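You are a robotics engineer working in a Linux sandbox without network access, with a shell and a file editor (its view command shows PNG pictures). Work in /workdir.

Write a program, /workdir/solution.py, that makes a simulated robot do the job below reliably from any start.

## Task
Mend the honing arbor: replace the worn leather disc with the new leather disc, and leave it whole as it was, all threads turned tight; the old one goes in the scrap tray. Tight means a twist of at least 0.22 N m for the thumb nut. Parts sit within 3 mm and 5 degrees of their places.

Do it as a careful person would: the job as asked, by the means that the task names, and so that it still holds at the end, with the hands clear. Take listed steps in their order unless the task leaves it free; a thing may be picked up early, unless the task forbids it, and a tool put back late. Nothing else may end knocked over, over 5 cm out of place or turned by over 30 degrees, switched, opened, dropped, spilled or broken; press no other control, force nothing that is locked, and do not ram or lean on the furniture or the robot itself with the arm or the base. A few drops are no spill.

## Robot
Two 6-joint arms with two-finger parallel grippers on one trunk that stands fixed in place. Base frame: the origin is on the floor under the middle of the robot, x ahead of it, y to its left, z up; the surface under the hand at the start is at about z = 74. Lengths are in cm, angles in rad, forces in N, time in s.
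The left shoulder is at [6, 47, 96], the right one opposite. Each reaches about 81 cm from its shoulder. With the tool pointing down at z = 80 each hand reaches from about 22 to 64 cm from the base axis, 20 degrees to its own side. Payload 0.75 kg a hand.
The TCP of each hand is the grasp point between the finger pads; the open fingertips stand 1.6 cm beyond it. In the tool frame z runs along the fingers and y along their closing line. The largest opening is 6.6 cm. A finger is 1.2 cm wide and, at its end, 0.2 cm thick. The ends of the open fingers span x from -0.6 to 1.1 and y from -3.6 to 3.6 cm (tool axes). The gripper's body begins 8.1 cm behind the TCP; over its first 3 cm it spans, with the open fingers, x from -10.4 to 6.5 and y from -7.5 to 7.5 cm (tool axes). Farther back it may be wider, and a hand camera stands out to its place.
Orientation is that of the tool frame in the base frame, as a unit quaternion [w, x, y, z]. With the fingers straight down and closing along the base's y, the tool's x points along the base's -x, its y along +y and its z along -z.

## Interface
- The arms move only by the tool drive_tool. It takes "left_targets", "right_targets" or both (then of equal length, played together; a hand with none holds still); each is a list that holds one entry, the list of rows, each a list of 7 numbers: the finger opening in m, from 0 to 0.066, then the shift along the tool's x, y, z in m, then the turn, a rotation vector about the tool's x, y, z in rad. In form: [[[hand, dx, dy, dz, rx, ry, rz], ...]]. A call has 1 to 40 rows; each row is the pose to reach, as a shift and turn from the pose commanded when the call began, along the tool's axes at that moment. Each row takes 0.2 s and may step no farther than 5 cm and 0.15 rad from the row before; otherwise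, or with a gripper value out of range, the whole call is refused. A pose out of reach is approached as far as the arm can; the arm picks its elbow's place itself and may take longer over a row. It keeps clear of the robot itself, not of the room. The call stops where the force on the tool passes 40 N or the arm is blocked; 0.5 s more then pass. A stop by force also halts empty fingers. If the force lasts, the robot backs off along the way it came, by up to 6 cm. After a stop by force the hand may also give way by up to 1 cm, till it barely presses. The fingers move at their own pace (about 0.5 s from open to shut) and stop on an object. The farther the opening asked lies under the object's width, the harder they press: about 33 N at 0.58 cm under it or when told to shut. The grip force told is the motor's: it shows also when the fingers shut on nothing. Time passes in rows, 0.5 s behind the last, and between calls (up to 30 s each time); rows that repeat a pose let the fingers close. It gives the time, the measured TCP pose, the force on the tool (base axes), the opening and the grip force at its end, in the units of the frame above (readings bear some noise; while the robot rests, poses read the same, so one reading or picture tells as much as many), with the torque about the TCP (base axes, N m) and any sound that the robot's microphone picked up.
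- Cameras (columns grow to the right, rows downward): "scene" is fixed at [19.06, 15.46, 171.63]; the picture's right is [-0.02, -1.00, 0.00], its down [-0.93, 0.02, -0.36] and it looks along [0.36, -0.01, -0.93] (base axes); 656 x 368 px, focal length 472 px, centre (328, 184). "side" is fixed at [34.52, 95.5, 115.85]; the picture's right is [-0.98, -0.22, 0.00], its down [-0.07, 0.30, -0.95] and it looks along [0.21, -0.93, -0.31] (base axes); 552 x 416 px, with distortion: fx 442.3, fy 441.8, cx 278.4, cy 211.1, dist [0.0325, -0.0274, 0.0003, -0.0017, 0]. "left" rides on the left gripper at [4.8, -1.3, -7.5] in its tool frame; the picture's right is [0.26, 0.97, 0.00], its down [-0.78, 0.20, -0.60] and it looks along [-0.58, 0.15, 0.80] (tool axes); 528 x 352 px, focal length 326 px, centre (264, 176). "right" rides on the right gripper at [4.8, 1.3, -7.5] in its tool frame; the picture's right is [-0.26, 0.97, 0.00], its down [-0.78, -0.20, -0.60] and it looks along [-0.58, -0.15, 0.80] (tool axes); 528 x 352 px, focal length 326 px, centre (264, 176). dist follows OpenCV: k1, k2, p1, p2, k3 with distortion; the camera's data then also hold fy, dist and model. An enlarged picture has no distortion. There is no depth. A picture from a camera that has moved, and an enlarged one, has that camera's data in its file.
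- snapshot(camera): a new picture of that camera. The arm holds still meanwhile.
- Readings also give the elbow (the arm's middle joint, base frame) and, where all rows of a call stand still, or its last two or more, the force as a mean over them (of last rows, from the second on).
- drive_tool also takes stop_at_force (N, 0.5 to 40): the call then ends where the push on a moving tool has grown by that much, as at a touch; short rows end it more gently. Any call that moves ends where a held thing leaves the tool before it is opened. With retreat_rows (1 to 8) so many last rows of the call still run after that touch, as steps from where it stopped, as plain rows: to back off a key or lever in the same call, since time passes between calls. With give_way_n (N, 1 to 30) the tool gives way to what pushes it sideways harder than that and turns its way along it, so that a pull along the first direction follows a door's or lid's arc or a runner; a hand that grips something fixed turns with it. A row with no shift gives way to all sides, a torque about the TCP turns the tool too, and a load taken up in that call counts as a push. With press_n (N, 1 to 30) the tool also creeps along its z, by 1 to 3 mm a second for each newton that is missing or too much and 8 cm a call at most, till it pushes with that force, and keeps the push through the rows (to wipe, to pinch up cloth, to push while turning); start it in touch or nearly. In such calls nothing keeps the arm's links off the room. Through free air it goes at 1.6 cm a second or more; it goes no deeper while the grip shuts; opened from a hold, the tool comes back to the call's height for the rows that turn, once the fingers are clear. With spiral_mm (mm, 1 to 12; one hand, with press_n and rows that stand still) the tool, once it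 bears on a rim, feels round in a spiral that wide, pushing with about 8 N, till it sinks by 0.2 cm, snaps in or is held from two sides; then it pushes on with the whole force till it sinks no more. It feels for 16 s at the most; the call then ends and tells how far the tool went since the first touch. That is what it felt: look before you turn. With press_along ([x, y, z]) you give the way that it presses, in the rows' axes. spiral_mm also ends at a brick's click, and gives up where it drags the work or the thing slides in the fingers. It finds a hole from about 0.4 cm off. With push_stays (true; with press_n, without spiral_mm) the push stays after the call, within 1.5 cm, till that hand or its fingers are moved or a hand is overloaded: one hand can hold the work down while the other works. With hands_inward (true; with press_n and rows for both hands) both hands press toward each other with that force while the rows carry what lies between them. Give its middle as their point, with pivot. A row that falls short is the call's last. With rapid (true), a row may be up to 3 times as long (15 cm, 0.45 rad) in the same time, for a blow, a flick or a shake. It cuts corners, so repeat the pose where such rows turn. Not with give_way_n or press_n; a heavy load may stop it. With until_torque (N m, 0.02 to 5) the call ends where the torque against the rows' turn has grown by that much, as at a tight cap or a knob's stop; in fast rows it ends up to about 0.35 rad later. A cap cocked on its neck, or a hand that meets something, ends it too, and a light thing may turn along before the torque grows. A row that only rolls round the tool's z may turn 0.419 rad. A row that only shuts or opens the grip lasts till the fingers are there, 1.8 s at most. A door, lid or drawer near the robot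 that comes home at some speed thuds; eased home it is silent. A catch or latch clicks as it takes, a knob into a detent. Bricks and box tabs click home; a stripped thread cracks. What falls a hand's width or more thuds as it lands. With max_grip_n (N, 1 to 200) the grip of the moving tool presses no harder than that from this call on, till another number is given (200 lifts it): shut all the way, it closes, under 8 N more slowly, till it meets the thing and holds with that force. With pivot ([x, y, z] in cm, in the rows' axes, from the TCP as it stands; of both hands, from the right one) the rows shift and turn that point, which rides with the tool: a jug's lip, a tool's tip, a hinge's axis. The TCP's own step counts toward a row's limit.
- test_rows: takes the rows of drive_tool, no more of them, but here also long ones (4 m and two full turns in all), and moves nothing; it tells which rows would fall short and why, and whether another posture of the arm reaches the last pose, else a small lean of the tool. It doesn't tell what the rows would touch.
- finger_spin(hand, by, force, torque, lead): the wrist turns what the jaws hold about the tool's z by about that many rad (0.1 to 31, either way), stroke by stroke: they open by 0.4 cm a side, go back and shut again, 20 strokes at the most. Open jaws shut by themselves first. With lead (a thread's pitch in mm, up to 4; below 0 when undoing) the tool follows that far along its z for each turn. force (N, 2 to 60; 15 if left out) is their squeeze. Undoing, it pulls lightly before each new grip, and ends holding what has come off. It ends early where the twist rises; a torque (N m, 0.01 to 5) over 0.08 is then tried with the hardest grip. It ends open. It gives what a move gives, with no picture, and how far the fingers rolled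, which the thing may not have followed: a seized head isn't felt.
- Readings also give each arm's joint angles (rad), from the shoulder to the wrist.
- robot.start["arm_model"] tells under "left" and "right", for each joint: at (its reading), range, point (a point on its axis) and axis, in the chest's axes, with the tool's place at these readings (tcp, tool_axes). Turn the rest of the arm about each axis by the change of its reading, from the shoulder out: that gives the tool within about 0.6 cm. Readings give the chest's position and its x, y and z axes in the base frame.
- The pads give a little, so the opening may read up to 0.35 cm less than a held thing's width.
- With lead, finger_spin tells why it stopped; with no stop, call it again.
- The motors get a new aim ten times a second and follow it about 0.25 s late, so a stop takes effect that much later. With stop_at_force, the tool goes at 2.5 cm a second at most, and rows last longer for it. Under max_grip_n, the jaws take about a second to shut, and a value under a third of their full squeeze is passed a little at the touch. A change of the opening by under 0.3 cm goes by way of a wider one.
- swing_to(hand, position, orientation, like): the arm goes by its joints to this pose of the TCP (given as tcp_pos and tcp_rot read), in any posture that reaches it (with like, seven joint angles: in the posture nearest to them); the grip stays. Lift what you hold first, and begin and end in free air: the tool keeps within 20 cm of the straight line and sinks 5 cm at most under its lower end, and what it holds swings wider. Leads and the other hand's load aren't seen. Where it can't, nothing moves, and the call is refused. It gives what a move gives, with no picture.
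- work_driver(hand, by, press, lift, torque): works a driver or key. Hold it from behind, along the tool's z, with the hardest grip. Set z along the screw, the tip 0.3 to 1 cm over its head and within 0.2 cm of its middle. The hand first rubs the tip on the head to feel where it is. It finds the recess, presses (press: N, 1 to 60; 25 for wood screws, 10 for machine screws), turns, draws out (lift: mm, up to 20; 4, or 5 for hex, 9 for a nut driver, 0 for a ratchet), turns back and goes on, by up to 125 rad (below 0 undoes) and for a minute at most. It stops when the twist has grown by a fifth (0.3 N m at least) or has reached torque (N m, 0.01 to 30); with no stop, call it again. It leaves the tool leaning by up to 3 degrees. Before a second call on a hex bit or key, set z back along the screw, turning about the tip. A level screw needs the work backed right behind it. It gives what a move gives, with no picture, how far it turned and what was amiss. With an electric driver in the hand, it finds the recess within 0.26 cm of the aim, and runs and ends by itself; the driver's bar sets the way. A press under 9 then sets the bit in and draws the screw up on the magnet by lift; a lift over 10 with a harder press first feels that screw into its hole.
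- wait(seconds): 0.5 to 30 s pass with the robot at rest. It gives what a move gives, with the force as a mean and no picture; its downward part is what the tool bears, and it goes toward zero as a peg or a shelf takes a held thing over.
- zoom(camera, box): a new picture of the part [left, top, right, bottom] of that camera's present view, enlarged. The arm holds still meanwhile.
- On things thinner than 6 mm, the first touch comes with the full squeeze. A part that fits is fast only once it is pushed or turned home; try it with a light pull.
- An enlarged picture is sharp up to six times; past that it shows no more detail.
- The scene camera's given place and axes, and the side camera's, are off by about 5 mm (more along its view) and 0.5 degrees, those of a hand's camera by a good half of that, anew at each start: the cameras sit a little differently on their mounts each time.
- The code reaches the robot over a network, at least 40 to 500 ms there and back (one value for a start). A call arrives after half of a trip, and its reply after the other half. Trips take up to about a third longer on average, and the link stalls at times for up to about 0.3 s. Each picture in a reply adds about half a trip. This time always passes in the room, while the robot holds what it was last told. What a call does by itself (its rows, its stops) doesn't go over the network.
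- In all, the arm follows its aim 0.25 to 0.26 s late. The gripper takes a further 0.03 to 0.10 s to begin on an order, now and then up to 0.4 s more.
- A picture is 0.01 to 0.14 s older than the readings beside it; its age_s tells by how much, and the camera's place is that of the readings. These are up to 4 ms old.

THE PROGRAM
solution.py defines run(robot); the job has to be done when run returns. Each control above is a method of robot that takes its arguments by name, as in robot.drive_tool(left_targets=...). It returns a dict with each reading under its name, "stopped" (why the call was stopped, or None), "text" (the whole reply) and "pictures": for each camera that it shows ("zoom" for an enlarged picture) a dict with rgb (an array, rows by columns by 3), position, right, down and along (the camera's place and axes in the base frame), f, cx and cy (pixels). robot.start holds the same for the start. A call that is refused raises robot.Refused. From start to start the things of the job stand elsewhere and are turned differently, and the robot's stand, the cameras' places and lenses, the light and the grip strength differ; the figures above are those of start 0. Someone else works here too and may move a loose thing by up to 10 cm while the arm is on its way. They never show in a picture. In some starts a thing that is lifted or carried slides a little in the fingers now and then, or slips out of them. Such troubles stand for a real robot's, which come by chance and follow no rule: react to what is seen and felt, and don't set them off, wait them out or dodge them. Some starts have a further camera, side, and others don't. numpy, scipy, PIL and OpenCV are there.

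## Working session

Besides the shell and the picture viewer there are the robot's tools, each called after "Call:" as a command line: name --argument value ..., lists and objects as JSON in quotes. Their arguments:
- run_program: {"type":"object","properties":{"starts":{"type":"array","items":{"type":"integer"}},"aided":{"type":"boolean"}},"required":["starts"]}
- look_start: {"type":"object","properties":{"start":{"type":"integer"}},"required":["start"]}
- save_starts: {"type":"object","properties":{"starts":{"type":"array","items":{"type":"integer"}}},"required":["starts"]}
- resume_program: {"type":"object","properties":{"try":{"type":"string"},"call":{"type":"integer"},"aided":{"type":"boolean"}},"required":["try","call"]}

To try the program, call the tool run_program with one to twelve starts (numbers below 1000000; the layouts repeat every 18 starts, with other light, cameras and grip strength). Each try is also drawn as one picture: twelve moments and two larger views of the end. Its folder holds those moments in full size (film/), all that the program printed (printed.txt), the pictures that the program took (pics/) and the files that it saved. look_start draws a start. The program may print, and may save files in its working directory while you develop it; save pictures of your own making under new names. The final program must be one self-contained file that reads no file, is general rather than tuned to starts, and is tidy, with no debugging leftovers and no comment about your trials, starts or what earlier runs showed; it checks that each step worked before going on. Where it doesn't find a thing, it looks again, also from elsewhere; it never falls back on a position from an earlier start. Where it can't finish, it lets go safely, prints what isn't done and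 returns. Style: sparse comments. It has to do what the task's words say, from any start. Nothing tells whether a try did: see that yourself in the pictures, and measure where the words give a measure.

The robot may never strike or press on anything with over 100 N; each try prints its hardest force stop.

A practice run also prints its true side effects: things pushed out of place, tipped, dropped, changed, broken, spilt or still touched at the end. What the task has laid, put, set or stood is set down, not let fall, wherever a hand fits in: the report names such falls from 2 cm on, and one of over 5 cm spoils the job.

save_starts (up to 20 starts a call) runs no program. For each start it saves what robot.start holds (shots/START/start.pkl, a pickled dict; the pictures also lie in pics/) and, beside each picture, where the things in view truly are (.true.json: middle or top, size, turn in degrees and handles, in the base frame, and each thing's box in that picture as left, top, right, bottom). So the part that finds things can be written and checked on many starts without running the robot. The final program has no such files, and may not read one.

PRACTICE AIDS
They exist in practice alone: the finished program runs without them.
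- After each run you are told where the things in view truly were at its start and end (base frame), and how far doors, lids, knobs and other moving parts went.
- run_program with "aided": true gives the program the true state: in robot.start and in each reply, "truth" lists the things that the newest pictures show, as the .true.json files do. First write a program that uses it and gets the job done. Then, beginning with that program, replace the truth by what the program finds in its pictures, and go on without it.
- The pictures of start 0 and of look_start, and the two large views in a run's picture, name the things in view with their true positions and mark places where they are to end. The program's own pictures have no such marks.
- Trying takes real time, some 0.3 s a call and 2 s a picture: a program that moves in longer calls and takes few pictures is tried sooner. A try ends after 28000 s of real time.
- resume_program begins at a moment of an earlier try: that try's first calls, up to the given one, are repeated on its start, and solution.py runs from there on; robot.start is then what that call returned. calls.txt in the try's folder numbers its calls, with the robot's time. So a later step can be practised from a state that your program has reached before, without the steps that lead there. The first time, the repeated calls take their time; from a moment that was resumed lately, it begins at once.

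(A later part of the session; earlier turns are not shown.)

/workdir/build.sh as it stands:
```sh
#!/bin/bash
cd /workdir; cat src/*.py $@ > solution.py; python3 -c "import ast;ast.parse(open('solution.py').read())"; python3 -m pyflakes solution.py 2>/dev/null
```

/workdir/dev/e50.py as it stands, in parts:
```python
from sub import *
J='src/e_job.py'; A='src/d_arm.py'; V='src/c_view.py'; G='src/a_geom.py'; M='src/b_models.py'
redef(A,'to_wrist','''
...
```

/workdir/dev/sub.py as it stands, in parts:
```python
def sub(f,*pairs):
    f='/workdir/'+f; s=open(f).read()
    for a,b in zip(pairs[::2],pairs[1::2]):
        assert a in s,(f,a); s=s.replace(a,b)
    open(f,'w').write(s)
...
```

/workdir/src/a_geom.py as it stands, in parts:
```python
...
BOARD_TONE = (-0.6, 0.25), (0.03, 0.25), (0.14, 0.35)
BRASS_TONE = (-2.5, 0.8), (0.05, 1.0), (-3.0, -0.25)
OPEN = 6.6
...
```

```bash
cd /workdir; sed -n 1,320p src/e_job.py
```

```text
# ---- The job

class Job:
    CRUISE = TABLE + 20.5
    STROKE = 2.9
    MOST_LEAN = 0.7

    def __init__(self, robot):
        self.robot = robot
        self.arms = [Arm(robot, "left"), Arm(robot, "right")]
        self.stack = [WORN, FELT, FLANGE, NUT]
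        self.places = {}
        self.overviews = []
        self.side_bias = np.zeros(3)
        self.rise = 0.0

    def steps(self):
        return ([("find the things", self.survey, ())]
                + [(f"take off the {part.name}", self.take_off, (part,)) for part in (NUT, FLANGE, FELT, WORN)]
                + [(f"put on the {part.name}", self.put_on, (part,)) for part in (NEW, FELT, FLANGE, NUT)]
                + [("tighten the thumb nut", self.tighten, ()), ("lay the worn disc in the scrap tray", self.scrap, ())])

    def mend(self):
        steps = self.steps()
        for i, (_, step, arguments) in enumerate(steps):
            if not self.attempt(step, *arguments):
                print("Not done:", "; ".join(name for name, _, _ in steps[i:]))
                break
        for arm in self.arms:
            self.attempt(self.withdraw, arm)

    def attempt(self, step, *arguments):
        for _ in range(6):
            try:
                step(*arguments)
                return True
            except (Trouble, self.robot.Refused) as trouble:
                print("Trouble:", trouble)
                for arm in self.arms:
                    if arm.part and arm.width < 0.5:
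                        self.places[arm.part], arm.part = upright(flat(arm.position) + UP * TABLE), None
        return False

    # -- Going about

    def travel(self, arm, pose):
        self.withdraw(self.other(arm))
        self.cruise(arm, pose)

    def cruise(self, arm, pose):
        start = arm.pose
        corners = [end.shifted(UP * (self.CRUISE - end.p[2])) for end in (start, pose) if end.p[2] < self.CRUISE - 2]
        near = norm(flat(pose.p - start.p)) < 3 and norm(rotation_vector(pose.R @ start.R.T)) < 0.4
        arm.move(*([] if near else corners), pose)

    def lookout(self, arm, bearing, distance=25.0):
        return arm.over(flat(arm.shoulder) + rotation(UP * -bearing * arm.side) @ [distance, 0, TABLE + 29])

    def withdraw(self, arm):
        if arm.part:
            self.park(arm)
        if arm.opening == 0:
            arm.grip(arm.width + 1.2)
        rest = self.lookout(arm, 0.3)
        if norm(arm.position - rest.p) > 3:
            self.cruise(arm, rest)

    def other(self, arm):
        return self.arms[arm is self.arms[0]]

    def nearest_arm(self, thing):
        return min(self.arms, key=lambda arm: norm(self.places[thing].p - arm.shoulder))

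    def clearance(self, tool):
        """The least distance between the hand and the arbor."""
        points = tool.apply(HAND) - self.places[ARBOR].p
        return np.maximum(norm(points[:, :2]) - REEDED.radius, points[:, 2] - ARBOR.height).min()

    def backed_off(self, tool, by):
        """The tool drawn back so that its camera looks at where the fingers were."""
        tool = tool @ upright([2.5, 0, -by])
        return tool.shifted([max(TRUNK + 2 - tool.apply(HAND)[:, 0].min(), 0), 0, 0])

    def room(self, tool, part):
        """The least distance between the hand's low points and the other things on the table."""
        points = tool.apply(HAND)
        pads = points[-2:] - self.places[ARBOR].p
        from_foot = np.maximum(norm(flat(pads)) - ARBOR.radius, pads[:, 2] - 2.6).min()
        return min(from_foot, self.gaps(points[points[:, 2] < TABLE + 5], part))

    def doubt(self, tool):
        """The share of the hand that is not in space seen to be empty."""
        points = tool.apply(HAND)
        return 1 - np.any([view.looks_flat(points) for view in self.overviews], axis=0).mean()

    # -- Looking

    def model(self, thing):
        return {ARBOR: arbor_model(self.stack, self.rise), TRAY: tray_model}.get(thing) or part_model(thing)

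    def scene(self):
        view = View(self.robot.snapshot(camera="scene")["pictures"]["scene"])
        for arm in self.arms:
            arm.leave_out_of(view)
        return view

    def gaps(self, points, part):
        """How far the points are from the loose things other than that part; for the tray, from its wall."""
        gaps = [np.inf]
        for thing, place in self.places.items():
            if thing is TRAY:
                gaps += list(np.abs((np.abs(place.inverse().apply(points)[:, :2]) - [7.8, 6.3]).max(axis=1)))
            elif thing not in (part, ARBOR, *self.stack):
                gaps += list(norm(flat(points - thing.spot(place))) - thing.radius)
        return min(gaps)

    def may_lie(self, thing, pose):
        """Whether a part can have got there: the place was free at first, and nothing else lies there."""
        if thing in (ARBOR, TRAY):
            return True
        points = thing.spot(pose) + circle(12) * thing.radius
        votes = sum(2.0 * view.looks_flat(points) - view.shows(view.pixels(points)) * 0.9 for view in self.overviews)
        was_free = np.mean(votes >= 0) > 0.7 or norm(flat(pose.p - self.places[ARBOR].p)) < ARBOR.radius + thing.radius
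        return (was_free or (thing is NEW and pose.axis[2] > 0.93)) and self.gaps(thing.spot(pose)[None], thing) > 1

    def without_spindle(self, view):
        if ARBOR in self.places:
            view.cover(np.vstack([self.places[ARBOR].p + circle(12) * 3.1 + UP * z for z in (REEDED.seat, ARBOR.height)]))
        return view

    def search(self, view, thing):
        if thing not in (ARBOR, TRAY):
            self.without_spindle(view)
        return view.search(thing, self.model(thing), partial(self.may_lie, thing))

    def recognise(self, view, part, guess):
        return self.without_spindle(view).recognise(part, guess, partial(self.may_lie, part))

    def sights(self, arm):
        yield arm.view()
        yield self.scene()
        for hand in [arm] if arm.part else [arm, self.other(arm)]:
            for bearing, distance in ((0.7, 25), (1.1, 30), (0.2, 25), (0.3, 42), (0.9, 45), (0.6, 50), (-0.3, 30), (0.7, 15)):
                self.travel(hand, self.lookout(hand, bearing, distance))
                yield hand.view()
                if bearing < 0.25:
                    yield self.scene()

    def find(self, thing, arm, inspect):
        """Inspect a thing where it was last seen; if it is not there, wherever it seems to be."""
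        def guesses():
            yield self.places.get(thing)
            for view in self.sights(arm):
                yield self.search(view, thing)

        for guess in guesses():
            seen = guess and inspect(guess)
            if seen:
                self.places[thing] = seen
                return seen
        raise Trouble(f"the {thing.name} is not to be found")

    def survey(self):
        for arm in self.arms:
            arm.view()
            arm.swing(arm.joints_for(self.lookout(arm, 0.8 if arm is self.arm else 0.3), arm.q))
        self.find(ARBOR, self.arm, lambda guess: guess)
        self.arm = self.nearest_arm(ARBOR)
        self.find(ARBOR, self.arm, self.level_on_arbor)
        self.overviews = []
        for bearing in (1.2, 0.85, 0.45):
            self.travel(self.arm, self.lookout(self.arm, bearing))
            self.overviews.append(self.arm.view())
        self.overviews.append(self.scene())
        for thing in (NEW, TRAY):
            seen = best(self.search(view, thing) for view in self.overviews)
            if seen:
                self.places[thing] = seen
        self.find(ARBOR, self.arm, partial(self.arbor_from_side, height_play=1.5))

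    def arbor_view(self, guess, back, aside, height):
        """A picture of the arbor from a place given relative to it."""
        arm = self.arm
        out = arm.outward(guess.p)
        p = guess.p - back * out + aside * arm.side * np.cross(out, UP) + height * UP
        self.travel(arm, Pose(p, self.over_arbor(guess).R))
        return arm.view()

    def level_on_arbor(self, guess):
        for tilt in (0.08, 0.02):
            guess = upright(flat(guess.p) + UP * TABLE)
            view = self.arbor_view(guess, 9, 0, 22)
            seen = view.locate(ARBOR, self.model(ARBOR), guess, 3, tilt)
            if not seen:
                return None
            guess = self.arm.level(view, seen)
        return guess

    def arbor_from_side(self, guess, states=(), height_play=0.01):
        """Of several states of the stack, the one that fits best is adopted."""
        states = states or [(self.stack, self.rise)]
        models, height = [arbor_model(*state) for state in states], self.places[ARBOR].p[2] - self.side_bias[2]
        for _ in range(3):
            guess = Pose(flat(guess.p) + UP * height, guess.R)
            view = self.arbor_view(guess, -0.3, 8, 19.5)
            fits = [view.locate(ARBOR, model, guess, [1.5, 1.5, height_play], 0.02) for model in models]
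            i = np.argmax([view.evidence(model, fit) for model, fit in zip(models, fits)])
            if not fits[i]:
                return None
            moved, guess = norm(flat(fits[i].p - guess.p)), righted(fits[i])
            if moved < 1 and guess.score > 0.68:
                self.stack, self.rise = states[i]
                return guess.shifted(self.side_bias)

    def arbor_from_above(self, guess):
        seen = self.arbor_view(guess, 0.5, 0, 18.7).locate(ARBOR, self.model(ARBOR), guess, 0.7, 0.02)
        return seen and righted(seen)

    def over_arbor(self, arbor):
        return self.arm.within_reach(self.arm.over(arbor.p + UP * 18), 0.3)

    def is_on_spindle(self, part):
        """Look whether the part is the top one on the spindle, and how far above its seat."""
        below = [other for other in self.stack if other.seat < part.seat]
        if part is NUT:
            rises = [self.rise] + [rise for rise in np.linspace(0, THREAD, 4) if abs(rise - self.rise) > 0.25]
        else:
            rises = [0.0, SPINDLE_STEP - part.seat]
        if self.arm.opening < OPEN:
            self.arm.grip(OPEN)
        states = [(below + [part], rise) for rise in rises] + [(below, 0.0)]
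        self.find(ARBOR, self.arm, partial(self.arbor_from_side, states=states))
        return part in self.stack

    # -- Handling

    def grasp_pose(self, part, place, arm, lean=0.0, yaw=0.0):
        grip = part.grip
        if is_tipped(place):
            middle, place, grip = place.apply(UP * part.middle), part.flipped(place), FLANGE.grip
            if is_tipped(place):
                R = arm.over(middle, lean, yaw + wrap(heading(place.axis) - heading(middle - arm.shoulder) - yaw, np.pi)).R
                return Pose(middle - R @ (TIP - 0.6 * UP), R)
        R = arm.over(place.p, lean, yaw, place.axis).R
        tips = place.apply(UP * (grip - TIP[2] + 0.5 * abs(np.sin(lean))))
        return Pose(tips - R @ TIP + 0.3 * (R[:, 2] + place.axis), R)

    def arbor_lean(self):
        return angle(self.over_arbor(self.places[ARBOR]).axis, -UP)

    def grasps(self, arm, part, place, wanted_lean):
        """The cost of each hand, lean and yaw that gets at the part. Leaning rights a part that is tipped."""
        leans = wanted_lean + np.array([0, 0.15, 0.3, 0.45, 0.6, -0.2, -0.4, -0.6])
        if is_tipped(place):
            leans = self.MOST_LEAN * np.array([1, 0.8, 0.5, 0, -0.5, -0.8, -1])
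        costs = {}
        for hand, lean, yaw in product(self.arms, leans[leans < 0.75], np.arange(-2.5, 2.6, 0.5)):
            tool = self.grasp_pose(part, place, hand, lean, yaw)
            nearest, _, lowest = tool.apply(HAND[:-2]).min(axis=0)
            gap = min(self.clearance(tool), self.clearance(self.backed_off(tool, 5)),
                      lowest - TABLE, nearest - TRUNK, self.room(tool, part) + 0.7)
            strain = hand.strain(tool)
            if gap < 0.3 or strain > 1:
                continue
            if is_tipped(place):
                amiss = 6 * angle(part.facing(place, -tool.axis).axis, -tool.axis) + 0.5 * lean
            else:
                amiss = 1.6 * abs(lean - wanted_lean) ** 0.5
            costs[hand, lean, yaw] = (amiss + 0.5 * abs(yaw) + 8 * strain + 5 * max(2 - gap, 0)
                                      + 5 * self.doubt(tool) + 10 * (hand is not arm))
        return costs

    def close_on(self, arm, part, place):
        arm.grip(0, max_grip_n=200)
        if not arm.grips(part):
            arm.grip(OPEN)
            raise Trouble(f"the fingers missed the {part.name}")
        arm.part, arm.hold = part, part.facing(arm.pose.inverse() @ place, -UP)
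        arm.hold.p[1] -= arm.hold.apply(UP * part.height / 2)[1]

    def pick_up(self, arm, part, wanted_lean):
        """Lift a part that lies loose, with the other hand if this one does not get at it; gives the hand."""
        choice = None

        def inspect(guess):
            nonlocal choice
            for loyalty in (0, 0, 3, 8, 20):
                costs = self.grasps(arm, part, guess, wanted_lean)
                if not costs:
                    return None
                choice = min(costs, key=lambda each: costs[each] - loyalty * (each == choice))
                seen = self.close_look(choice[0], part, guess, self.grasp_pose(part, guess, *choice))
                if not seen or (norm(part.spot(seen) - part.spot(guess)) < 1
                                and angle(part.facing(seen, guess.axis).axis, guess.axis) < 0.1):
                    return seen
                guess = seen

        place = self.find(part, arm, inspect)
        hand, grasp = choice[0], self.grasp_pose(part, place, *choice)
        hand.move(grasp.shifted(2.2 * (-grasp.axis if is_tipped(place) else place.axis)), grasp, speed=4)
        hand.trim(grasp.apply(TIP), across=0.2, height=0.2)
        if not hand.view().locate(part, part_model(part), place, 0.4, 0.1):
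            raise Trouble(f"the {part.name} is not between the fingers")
        self.close_on(hand, part, place)
        hand.move(hand.pose.shifted(UP * 3), speed=8)
        hand.view()
        return hand

    def close_look(self, arm, part, guess, grasp):
        self.travel(arm, self.backed_off(grasp, 5))
        if arm.opening < OPEN:
            arm.grip(OPEN)
        view = arm.view()
        seen = self.recognise(view, part, guess)
        if seen and not arm.levelled and angle(seen.axis, UP) < 0.15:
            seen = arm.level(view, seen)
        return righted(seen, part.height) if seen and angle(seen.axis, UP) < 0.08 else seen

    def fetch(self, arm, part, wanted_lean=0.0):
```

```bash
cd /workdir; sed -n 321,620p src/e_job.py
```

```text
        """Get a part into this hand, right side up; on the way it may have to be set down."""
        for _ in range(6):
            hand = self.pick_up(arm, part, wanted_lean)
            if hand is arm and not is_tipped(self.places[part]):
                return
            self.park(hand)
        raise Trouble(f"the {part.name} does not come to lie flat and in reach")

    def holding_at(self, arm, p):
        """The tool's pose that has the held part resting at p, as upright as the hand can hold it."""
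        R = arm.over(p).R
        R = aligning(R @ arm.hold.axis, UP, self.MOST_LEAN) @ R
        yaw = np.clip(6 * (0.25 - arm.posture(Pose(p - R @ arm.hold.p, R)).droop), 0, 1.5)
        R = rotation(UP * yaw * arm.side) @ R
        R = arm.within_reach(Pose(p - R @ arm.hold.p, R)).R
        return arm.part.resting(p, R @ arm.hold.R) @ arm.hold.inverse()

    def let_go(self, arm):
        self.places[arm.part], arm.part = arm.held if is_tipped(arm.held) else righted(arm.held, 0), None
        arm.grip(OPEN)

    def set_down(self, arm, p):
        part, down = arm.part, self.holding_at(arm, p)
        arm.move(down.shifted(UP), down.shifted(UP * -0.5), speed=4)
        if arm.position[2] > down.p[2] + 1.6:
            raise Trouble(f"something is in the way of the {part.name}")
        self.let_go(arm)
        clear = arm.pose.shifted(UP * 4)
        arm.move(clear, self.backed_off(clear, 1), speed=10)
        self.places[part] = self.recognise(arm.view(), part, self.places[part]) or self.places[part]

    def free_spots(self, arm):
        """Places for the held part, the best first. A part for the other hand goes where both reach it."""
        goal = np.array([34, 24 * arm.side * (arm is self.arm and arm.part is not WORN), TABLE])
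        spots = table_grid(1.5)
        distance = norm(flat(spots - arm.shoulder))
        spots = spots[(spots[:, 0] > 25) & (norm(flat(spots)) > 30) & (distance > 28) & (distance < 58)]
        for thing, place in self.places.items():
            if thing is not arm.part and thing not in self.stack:
                spots = spots[norm(spots - thing.spot(place)) > thing.radius + 5.5]

        def cost(spot):
            tool, patch = self.holding_at(arm, spot), spot + np.vstack([circle(16) * 5.5, circle(8) * 3])
            bare = np.any([view.bare(patch) for view in self.overviews], axis=0)
            return (norm(spot - goal) + 2 * max(31 - spot[0], 0) + 50 * (not bare.all()) - 50 * bare.mean()
                    + 60 * self.doubt(tool) + 50 * max(4 - self.clearance(tool), 2 - self.room(tool, arm.part), 0)
                    + 50 * angle((tool @ arm.hold).axis, UP) + 20 * arm.strain(tool))

        return sorted(spots, key=cost)

    def park(self, arm):
        """Set the held part down on a free piece of the table."""
        taken = []
        for spot in self.free_spots(arm)[:100]:
            if all(norm(spot - other) > 6 for other in taken):
                self.travel(arm, self.holding_at(arm, spot + UP * 5))
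                view, points = arm.view(), spot + np.vstack([circle(24) * r for r in (2, 3.5, 5)])
                if view.bare(points).sum() >= view.shows(view.pixels(points)).sum() - 3:
                    return self.set_down(arm, spot)
                taken.append(spot)
        raise Trouble(f"there is no free place for the {arm.part.name}")

    # -- At the spindle

    def reach_round(self, part):
        """Bring the open fingers round the top part on the spindle; gives its pose, and the hand's place at its seat."""
        arm = self.arm
        from_side = self.places[ARBOR].p - self.side_bias
        arbor = self.find(ARBOR, arm, self.arbor_from_above)
        if norm(arbor.p - from_side) < 0.7:
            self.side_bias = arbor.p - from_side
        seat = arbor @ upright(UP * part.seat)
        home = self.grasp_pose(part, seat, arm, self.arbor_lean())
        if part is NUT:
            R = arm.within_reach(arm.over(seat.p + UP * 3), 0.15).R
            home, arm.opening = Pose(seat.p + UP * 1.1 - R[:, 2] * (part.grip - 1.1), R), 4.8
        grasp = home.shifted(UP * self.rise)
        arm.move(grasp.shifted(UP * (part.height + 0.3)), grasp, speed=4)
        arm.trim(grasp.apply(TIP), across=0.1)
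        return seat.shifted(UP * self.rise), home.p

    def take_off(self, part):
        arm = self.arm
        if arm.part is None:
            if not self.is_on_spindle(part):
                self.fetch(arm, part)
            elif part is NUT:
                self.unscrew()
            else:
                self.close_on(arm, part, self.reach_round(part)[0])
        to_top = self.places[ARBOR].apply(UP * SPINDLE_TOP) - arm.held.p
        if norm(to_top[:2]) < 1.5 and to_top[2] > -0.8:
            arm.move(arm.pose.shifted(UP * (to_top[2] + 1.5)), speed=4)
        self.stack, self.rise = [other for other in self.stack if other is not part], 0.0
        arm.view()
        self.park(arm)

    def wind_back(self, angle, station):
        self.arm.roll_to(angle, opening=4.8)
        self.arm.trim(station + UP * 0.85 * self.rise, np.zeros(3), across=0.15, height=0.25)

    def shut_on_nut(self):
        arm = self.arm
        arm.grip(0, max_grip_n=200)
        if not arm.grips(NUT):
            arm.grip(OPEN)
            raise Trouble("the fingers missed the thumb nut")

    def turn_nut(self, angle, step=0.41, **options):
        """Roll the wrist to that angle with the nut in the fingers; true if the twist ended it."""
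        arm, before = self.arm, self.arm.roll
        stopped = arm.roll_to(angle, step, **options)
        self.rise = np.clip(self.rise + LEAD * (before - arm.roll), 0, THREAD)
        if stopped and "torque" not in stopped:
            if arm.width < 0.5:
                arm.move(arm.pose.shifted(UP * 3), speed=4)
            arm.grip(OPEN)
            raise Trouble(f"turning the nut {stopped}")
        return bool(stopped)

    def unscrew(self):
        """Undo the nut stroke by stroke, and end with it in the fingers."""
        arm = self.arm
        place, station = self.reach_round(NUT)
        loose = place.shifted(UP * (THREAD - self.rise))
        for _ in range(14):
            self.shut_on_nut()
            if self.rise + LEAD * (arm.roll - 1) > THREAD:
                self.turn_nut(0)
                before = arm.pose
                for pull in (1.0, 0.7):
                    arm.rise(pull, free=False)
                    if arm.position[2] - before.p[2] > 0.5:
                        arm.part, arm.hold = NUT, before.inverse() @ loose
                        return
            self.turn_nut(-self.STROKE)
            self.wind_back(self.STROKE, station)
        raise Trouble("the thumb nut does not come off")

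    def holds_well(self):
        """Whether the part is deep enough in the fingers, and at an angle at which it can go on the spindle."""
        arm = self.arm
        top = arm.hold.apply(UP * arm.part.height)
        tool = self.holding_at(arm, self.places[ARBOR].apply(UP * SPINDLE_TOP))
        return (top[2] < TIP[2] - 0.6 and abs(top[0] - TIP[0]) < 0.8
                and angle(tool.axis, -UP) < 0.35 and angle((tool @ arm.hold).axis, UP) < 0.06)

    def put_on(self, part):
        arm, place = self.arm, self.places.get(part)
        if arm.part or not place or norm(flat(place.p - self.places[ARBOR].p)) > 5 or not self.is_on_spindle(part):
            self.bring_to_spindle(part)
        elif part is NUT or not self.rise:
            return
        else:
            self.close_on(arm, part, self.reach_round(part)[0])
        if part is NUT:
            self.rise = THREAD
        else:
            self.slide_down(self.places[ARBOR].p[2] + part.seat)
        self.let_go(arm)
        if not self.is_on_spindle(part) or (part is not NUT and self.rise):
            raise Trouble(f"the {part.name} is not in its place")

    def bring_to_spindle(self, part):
        arm = self.arm
        if arm.part is None:
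            self.fetch(arm, part, self.arbor_lean())
        for _ in range(4):
            if self.holds_well():
                arbor = self.find(ARBOR, arm, self.arbor_from_side)
                if self.holds_well() and self.thread_on(arbor.apply(UP * SPINDLE_TOP) + 0.12 * arm.outward(arbor.p)):
                    return
            self.park(arm)
            self.fetch(arm, part, self.arbor_lean())
        raise Trouble(f"the {part.name} does not stay put in the fingers")

    def slide_down(self, seat):
        """Lower the held part to that height; it may catch on the step under the thread."""
        arm, step = self.arm, self.places[ARBOR].p[2] + SPINDLE_STEP
        for turn in range(6):
            arm.move(arm.pose.shifted(UP * (step - 1.2 - arm.held.p[2])), speed=3)
            if arm.held.p[2] < step - 0.5:
                break
            arm.wiggle(0.6 * rotation(UP * 1.2 * turn)[:, 0])
        if seat + 0.3 < arm.held.p[2] < step - 0.5:
            arm.move(arm.pose.shifted(UP * (seat - 0.3 - arm.held.p[2])), speed=3)

    def dip(self, aim, below):
        """Lower the held part at the aim, till it rests or is below that height; gives where it got to."""
        arm = self.arm
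        for _ in range(3):
            hover = self.holding_at(arm, aim + UP * 0.6)
            if angle(hover.axis, arm.pose.axis) > 0.08:
                arm.move(hover, speed=3)
            lever, hold = arm.leverage(arm.hold.p)[:, 1], arm.hold
            arm.trim(aim + 0.5 * lever / lever[2], hold.p, across=0.04, height=0.2)
            arm.view()
            if not self.holds_well():
                return None
            if norm(arm.hold.p - hold.p) < 0.06:
                break
        for push in (0.35, 0.75):
            arm.rise(below - push - arm.held.p[2], free=False)
            if arm.held.p[2] < below:
                break
        return arm.held.p

    def thread_on(self, top):
        """Get the held part's bore over the spindle's tip; false if the part needs a new grip first."""
        arm = self.arm
        arm.move(self.holding_at(arm, top + UP * 2), self.holding_at(arm, top + UP * 0.6), speed=6)
        sunk = top[2] - 0.65
        if arm.part is NUT:
            # The nut sinks only a little, so first feel the height at which it rests on the tip.
            reached = self.dip(top + 0.55 * flat(arm.pose.R[:, 1]), sunk)
            if reached is None:
                return False
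            top = flat(top) + UP * reached[2]
            sunk = top[2] - 0.3
            arm.rise(0.6)
        offsets = np.vstack([np.zeros(3)] + [circle(6 * i) * 0.08 * i for i in range(1, 8)])
        odds = 1 / (1 + (norm(offsets) / 0.2) ** 2) ** 2
        for _ in range(16):
            reached = self.dip(top + offsets[odds.argmax()], sunk)
            if reached is None or reached[2] < sunk:
                return reached is not None
            odds[odds.argmax()] *= 0.7
            odds *= 1 - 0.9 * np.exp(-(norm(flat(top + offsets - reached)) / 0.16) ** 4)
            arm.rise(0.6)
        raise Trouble(f"the {arm.part.name} does not go over the spindle")

    def tighten(self):
        arm = self.arm
        if NUT not in self.stack:
            self.put_on(NUT)
        _, station = self.reach_round(NUT)
        tight = False
        for _ in range(10):
            self.shut_on_nut()
            free_run = min(arm.roll + self.rise / LEAD - 2, self.STROKE)
            bears = free_run > arm.roll and self.turn_nut(free_run, until_torque=0.15)
            if not bears and free_run < self.STROKE:
                bears = self.turn_nut(self.STROKE, 0.15, until_torque=0.15)
            if bears:
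                if arm.roll > self.STROKE - 0.8:
                    self.wind_back(0, station)
                    self.shut_on_nut()
                tight = self.snug()
                if tight:
                    break
            self.wind_back(-self.STROKE, station)
        if not self.is_on_spindle(NUT) or not tight or self.rise > 0.25:
            raise Trouble("the thumb nut is not down and tight")

    def snug(self):
        """Turn on in small steps till the twist passes the one asked for, with a margin for the wrist's friction."""
        arm = self.arm
        for _ in range(16):
            self.turn_nut(arm.roll_sense * arm.aim[5] + 0.05)
            if arm.twist > TIGHT + 0.18:
                break
        return arm.twist > TIGHT + 0.08

    # -- The scrap

    def over_tray(self, arm, tray):
        return arm.within_reach(arm.over(tray.p + UP * 4), 1)

    def tray_from_above(self, arm, guess):
        for _ in range(3):
            guess = Pose(flat(guess.p) + UP * TABLE, guess.R)
            pose = self.over_tray(arm, guess) @ upright([4, 0, -6.5])
            self.travel(arm, Pose(flat(pose.p) + UP * (TABLE + 10.5), pose.R))
            seen = arm.view().locate(TRAY, tray_model, guess, [3, 3, 0.15], 0.015)
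            if not seen:
                return None
            moved, guess = norm(seen.p - guess.p), righted(seen, TRAY.height)
            if moved < 1 and guess.score > 0.65:
                return guess

    def scrap(self):
        if TRAY not in self.places:
            self.find(TRAY, self.other(self.arm), lambda guess: guess)
        arm = self.nearest_arm(TRAY)
        if arm.part is None:
            self.fetch(arm, WORN, min(angle(self.over_tray(arm, self.places[TRAY]).axis, -UP), 0.6))
        tray = self.find(TRAY, arm, partial(self.tray_from_above, arm))
        floor = flat(tray.p) + UP * (TABLE + 0.4)
        arm.move(self.holding_at(arm, floor + UP * 6))
        self.set_down(arm, floor)
        tray = self.find(TRAY, arm, partial(self.tray_from_above, arm))
        disc = arm.view().locate(WORN, part_model(WORN), tray.shifted(UP * 0.4), 3, 0.05)
        if not disc or np.any(np.abs(tray.inverse().apply(disc.p)) > [5.5, 4, 2]):
            raise Trouble("the worn disc is not seen in the tray")


def run(robot):
    Job(robot).mend()
```

```bash
cd /workdir; cat dev/wrap.py; cat dev/x2.py; cat dev/sub.py; cat nt; ls runs | tail -30
```

```text
import pickle as _pickle, time as _time, traceback as _tb
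class _Log:
    def __init__(s, robot):
        s._r = robot; s.start = robot.start; s.Refused = robot.Refused; s.log = []; s.truth = {}; s.notes = []; s.t = 0; s.quiet = False; s.lines = []; s._upd(robot.start)
    def _upd(s, r):
        for t in r.get('truth', []):
            if 'centre' in t: s.truth[t['name']] = t
        s.t = r.get('time', s.t)
    def __getattr__(s, name):
        def call(**k):
            if s.t > _LIMIT: raise SystemError('time limit')
            r = getattr(s._r, name)(**k); s._upd(r); s.log.append((name, k, dict(r, pictures={c: {a: b for a, b in p.items() if a != 'rgb'} for c, p in r['pictures'].items()})))
            if r['stopped']: note('STOP', name, r['stopped'])
            snd = [l for l in r['text'].split('\n') if 'sound' in l.lower() or 'microph' in l.lower()]
            if snd: note('SOUND', snd)
            return r
        return call
_L = None; _LIMIT = 1600
def note(*a):
    _L.lines.append(f'[{len(_L.log)} {_L.t:.0f}s] ' + ' '.join(f'{x:.3f}' if isinstance(x, float) else str(x) for x in a))
_print = print
def print(*a):
    note('PRINT', *a); _print(f'[{len(_L.log)}]', ' '.join(map(str, a))[:110])
_NAMES = {'arbor': 'arbor foot', 'new leather disc': 'leather disc'}
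def tr(*things):
    names = [_NAMES.get(t.name, t.name) for t in things]
    _L.lines[-1] += ' | true ' + ' '.join(f"{_L.truth[n]['centre']} y{_L.truth[n]['yaw']:.0f} t{_L.truth[n]['tilt']}" for n in names if n in _L.truth)
def ps(p): return p and f'{np.round(p.p,2)} tilt {np.round(np.degrees(p.axis[:2]),1)} s {p.score:.2f}'
def _hook(cls, name, after=None, before=None):
    f = getattr(cls, name)
    def g(self, *a, **k):
        if before: before(self, *a, **k)
        r = f(self, *a, **k)
        if after: after(self, r, *a, **k)
        return r
    setattr(cls, name, g)
def _seen(tag):
    def f(v, r, thing, model, *a):
        if tag == 'search':
            if len(a) > 1: return
            a = ()
        if tag == 'recognise': model, a = part_model(thing), (model,)
        elif _L.quiet: return
        pose = r or (a[0] if a else None)
        if not pose: _L.notes.append(dict(kind=tag, n=v.n, thing=thing.name, ok=False, score=0, uv=[], cam=(v.camera.p, v.camera.R), clear=np.packbits(v.clear)))
        else:
            uv = v.outline(model, pose)[1]
            _L.notes.append(dict(kind=tag, n=v.n, thing=thing.name, ok=bool(r), p=pose.p, R=pose.R, score=pose.score, uv=uv[v.shows(uv)].astype(np.float32),
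                                 cam=(v.camera.p, v.camera.R), clear=np.packbits(v.clear), guess=a and (a[0].p, a[0].R, *a[1:]), stack=[t.name for t in _L.job.stack]))
        note(tag, thing.name, ps(r), *(['mid', np.round(r.apply(UP * (SPINDLE_TOP if thing is ARBOR else thing.height / 2)), 2)] if r else [])); tr(thing)
    return f
_hook(View, '__init__', lambda v, r, p: setattr(v, 'n', len(_L.log)))
def _quiet(on):
    def f(*a, **k): _L.quiet = on
    return f
_hook(View, 'recognise', _quiet(False), _quiet(True)); _hook(View, 'recognise', _seen('recognise'))
_hook(Job, 'dip', lambda j, r, aim, below: (note('dip', r is not None and r - aim, 'aim', aim - j.places[ARBOR].p, 'hold', j.arm.hold.p), tr(j.arm.part, ARBOR)))
_hook(Job, 'slide_down', lambda j, r, seat: note('seat', j.arm.held.p[2] - seat))
_hook(Arm, 'wiggle', lambda s, r, shift: note('  wiggle', s.held.p))
_hook(Job, 'turn_nut', lambda j, r, *a, **k: note('  turn', r, j.arm.roll, 'rise', j.rise, 'twist', j.arm.twist, 'w', j.arm.width))
_hook(Job, 'is_on_spindle', lambda j, r, part: note('on_spindle', part.name, r, j.rise))
_hook(View, 'locate', _seen('locate')); _hook(View, 'search', _seen('search'))
_hook(Job, '__init__', lambda j, r, robot: setattr(_L, 'job', j))
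_hook(Arm, 'move', lambda s, r, *p, **k: note('  move', s.name[0], np.round(p[-1].p, 1), 'err', np.round(s.position - p[-1].p, 2), 'lean', round(np.degrees(angle(s.pose.axis, -UP))), 'q', s.q[3:]))
def _nb(s, step, free=True): s._q0 = s.q.copy()
_hook(Arm, 'nudge', lambda s, r, step, free=True: note('  nudge', np.round(step[[1,3,4]] * 1000, 1), 'got', np.round((s.q - s._q0)[:5] * 1000, 1), 'lags', np.round(s.lags[:, [1,3,4]].T.ravel() * 1000)), _nb)
_hook(Arm, 'trim', lambda s, r, goal, point=TIP, **k: note('  trim', np.round(s.pose.apply(point) - goal, 2)))
_hook(Arm, 'grip', lambda s, r, o, **k: note('  grip', float(o), s.width))
_hook(Arm, 'level', lambda s, r, *a: note('  skew', np.degrees(rotation_vector(s.skew)), 'mount', s.mount.p - s.given_mount.p, s.mount.score))
_hook(Job, 'grasps', lambda s, r, *a: note('  grasps', len(r), *[f'{k[0].name[0]}({k[1]:.2f} {k[2]:.1f}){r[k]:.1f}' for k in sorted(r, key=r.get)[:2]]))
for _n in ('survey', 'take_off', 'put_on', 'tighten', 'scrap', 'withdraw', 'park', 'pick_up', 'set_down', 'thread_on'):
    _hook(Job, _n, None, lambda s, *a, _n=_n: note('==', _n, *[x.name for x in a if hasattr(x, 'name')]))
_run = run
def run(robot):
    global _L
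    _L = _Log(robot); t0 = _time.time(); np.set_printoptions(suppress=True, precision=2, linewidth=200)
    try: _run(_L)
    except Exception: note(_tb.format_exc()); _print(_tb.format_exc()[-300:])
    finally:
        _pickle.dump((robot.start, _L.log), open('log.pkl', 'wb')); _pickle.dump(_L.notes, open('notes.pkl', 'wb'))
        open('notes.txt', 'w').write('\n'.join(' '.join(l.split()).replace('[ ', '[') if '\n' not in l else l for l in _L.lines) + '\n')
        _print('real', round(_time.time() - t0), 'cpu', round(_time.process_time()), 'sim', _L.t)

_LIMIT = 2000
def _lose(job, arm, goal):
    rng = job.rng; part = arm.part
    arm.move(arm.pose.shifted(UP * (job.CRUISE - arm.position[2]))); p0 = arm.position
    if part is not NUT and job.mode[part] == 'edge':
        yaw = rng.uniform(1.3, 1.8); p = np.array([36, rng.uniform(36, 42), 0])
        arm.move(arm.over(p + UP * job.CRUISE), arm.over(p + UP * job.CRUISE, 1.3, yaw), arm.over(p + UP * (TABLE + 7.5), 1.3, yaw))
        arm.grip(OPEN); job.robot.wait(seconds=1); arm.move(arm.pose.shifted(UP * 12), arm.over(p + UP * job.CRUISE))
    else:
        p = p0 + (flat(goal) + UP * job.CRUISE - p0) * rng.uniform(0.35, 0.9)
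        R = rotation(flat(rng.normal(size=3)) * rng.choice([0.05, 0.12])) @ arm.over(p).R
        a = Pose(p - unit(p - p0) * 5, R); arm.move(a)
        s = R.T @ unit(p - p0) * 3 * rng.uniform(0.3, 1.0)
        arm.drive([[0 if i < 1 else OPEN, *(s * min(i + 1, 3)), 0, 0, 0] for i in range(6)], arm.aim); arm.astray = True
        job.robot.wait(seconds=1)
    arm.grip(0); job.scene(); note('DROP', part.name, job.mode[part], p); tr(part)
    raise Trouble('injected drop')
_travel = Job.travel
def _trav(job, arm, pose):
    if not hasattr(job, 'rng'):
        job.rng = np.random.default_rng(int(abs(job.robot.start['left_wrist_force'][0] * 1000 + job.robot.start['left_tcp_pos'][0] * 100)))
        job.mode = dict(zip((FLANGE, FELT, WORN), job.rng.permutation(['edge', 'edge', 'high']))); job.mode[NUT] = 'high'
        job.left = {NUT: 2, FLANGE: 1, FELT: 1, WORN: 1}
    if job.left.get(arm.part) and arm.hold.axis[2] > -0.9: job.left[arm.part] = 0
    if job.left.get(arm.part):
        job.left[arm.part] -= 1
        _lose(job, arm, pose.p + [0, 0.1, 0])
    _travel(job, arm, pose)
Job.travel = _trav
def sub(f,*pairs):
    f='/workdir/'+f; s=open(f).read()
    for a,b in zip(pairs[::2],pairs[1::2]):
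        assert a in s,(f,a); s=s.replace(a,b)
    open(f,'w').write(s)
def redef(f,name,text):
    import re
    f='/workdir/'+f; s=open(f).read()
    m=re.search(r'^( *)def %s\('%name,s,re.M); ind=len(m.group(1))
    e=re.compile(r'\n\n+(?= {0,%d}\S)|\n*\Z'%ind).search(s,m.end())
    open(f,'w').write(s[:m.start()]+text.strip('\n')+s[e.start():] if text else s[:m.start()]+s[e.end():])
#!/bin/bash
# nt RUN lo hi [exclude-regex]
awk -F'[][ ]' -v lo=$2 -v hi=$3 '$2>=lo && $2<=hi' /workdir/runs/$1/notes.txt | grep -v -E "${4:-^\$}" | sed 's/mid \[[^]]*\] //; s/ lags.*//; s/ leather disc//; s/locate/loc/; s/thumb //; s/scrap //; s/ disc//' | cut -c1-${5:-140}
014_start17
014_start3
014_start4
014_start5
014_start6
014_start9
015_start0
015_start1
015_start10
015_start12
015_start14
015_start3
015_start5
015_start6
016_start0
016_start1
016_start10
016_start11
016_start16
016_start2
016_start7
016_start8
017_start0
017_start1
017_start10
017_start11
017_start16
017_start2
017_start7
017_start8
```

```bash
cd /workdir/dev; cat > e51.py <<'EOF'
from sub import *
sub('src/a_geom.py', 'BRASS_TONE = (-2.5, 0.8), (0.05, 1.0), (-3.0, -0.25)', 'BRASS_TONE = (-2.5, 0.8), (0.05, 1.0), (-3.0, -0.1)')
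EOF
python3 e51.py; cd ..; ./build.sh dev/wrap.py; nproc; free -g; df -h /workdir | tail -1
```

```text
2
               total        used        free      shared  buff/cache   available
Mem:               3           0           3           0           0           3
Swap:              0           0           0
/dev/vda        252G  3.2G   79G   4% /
```

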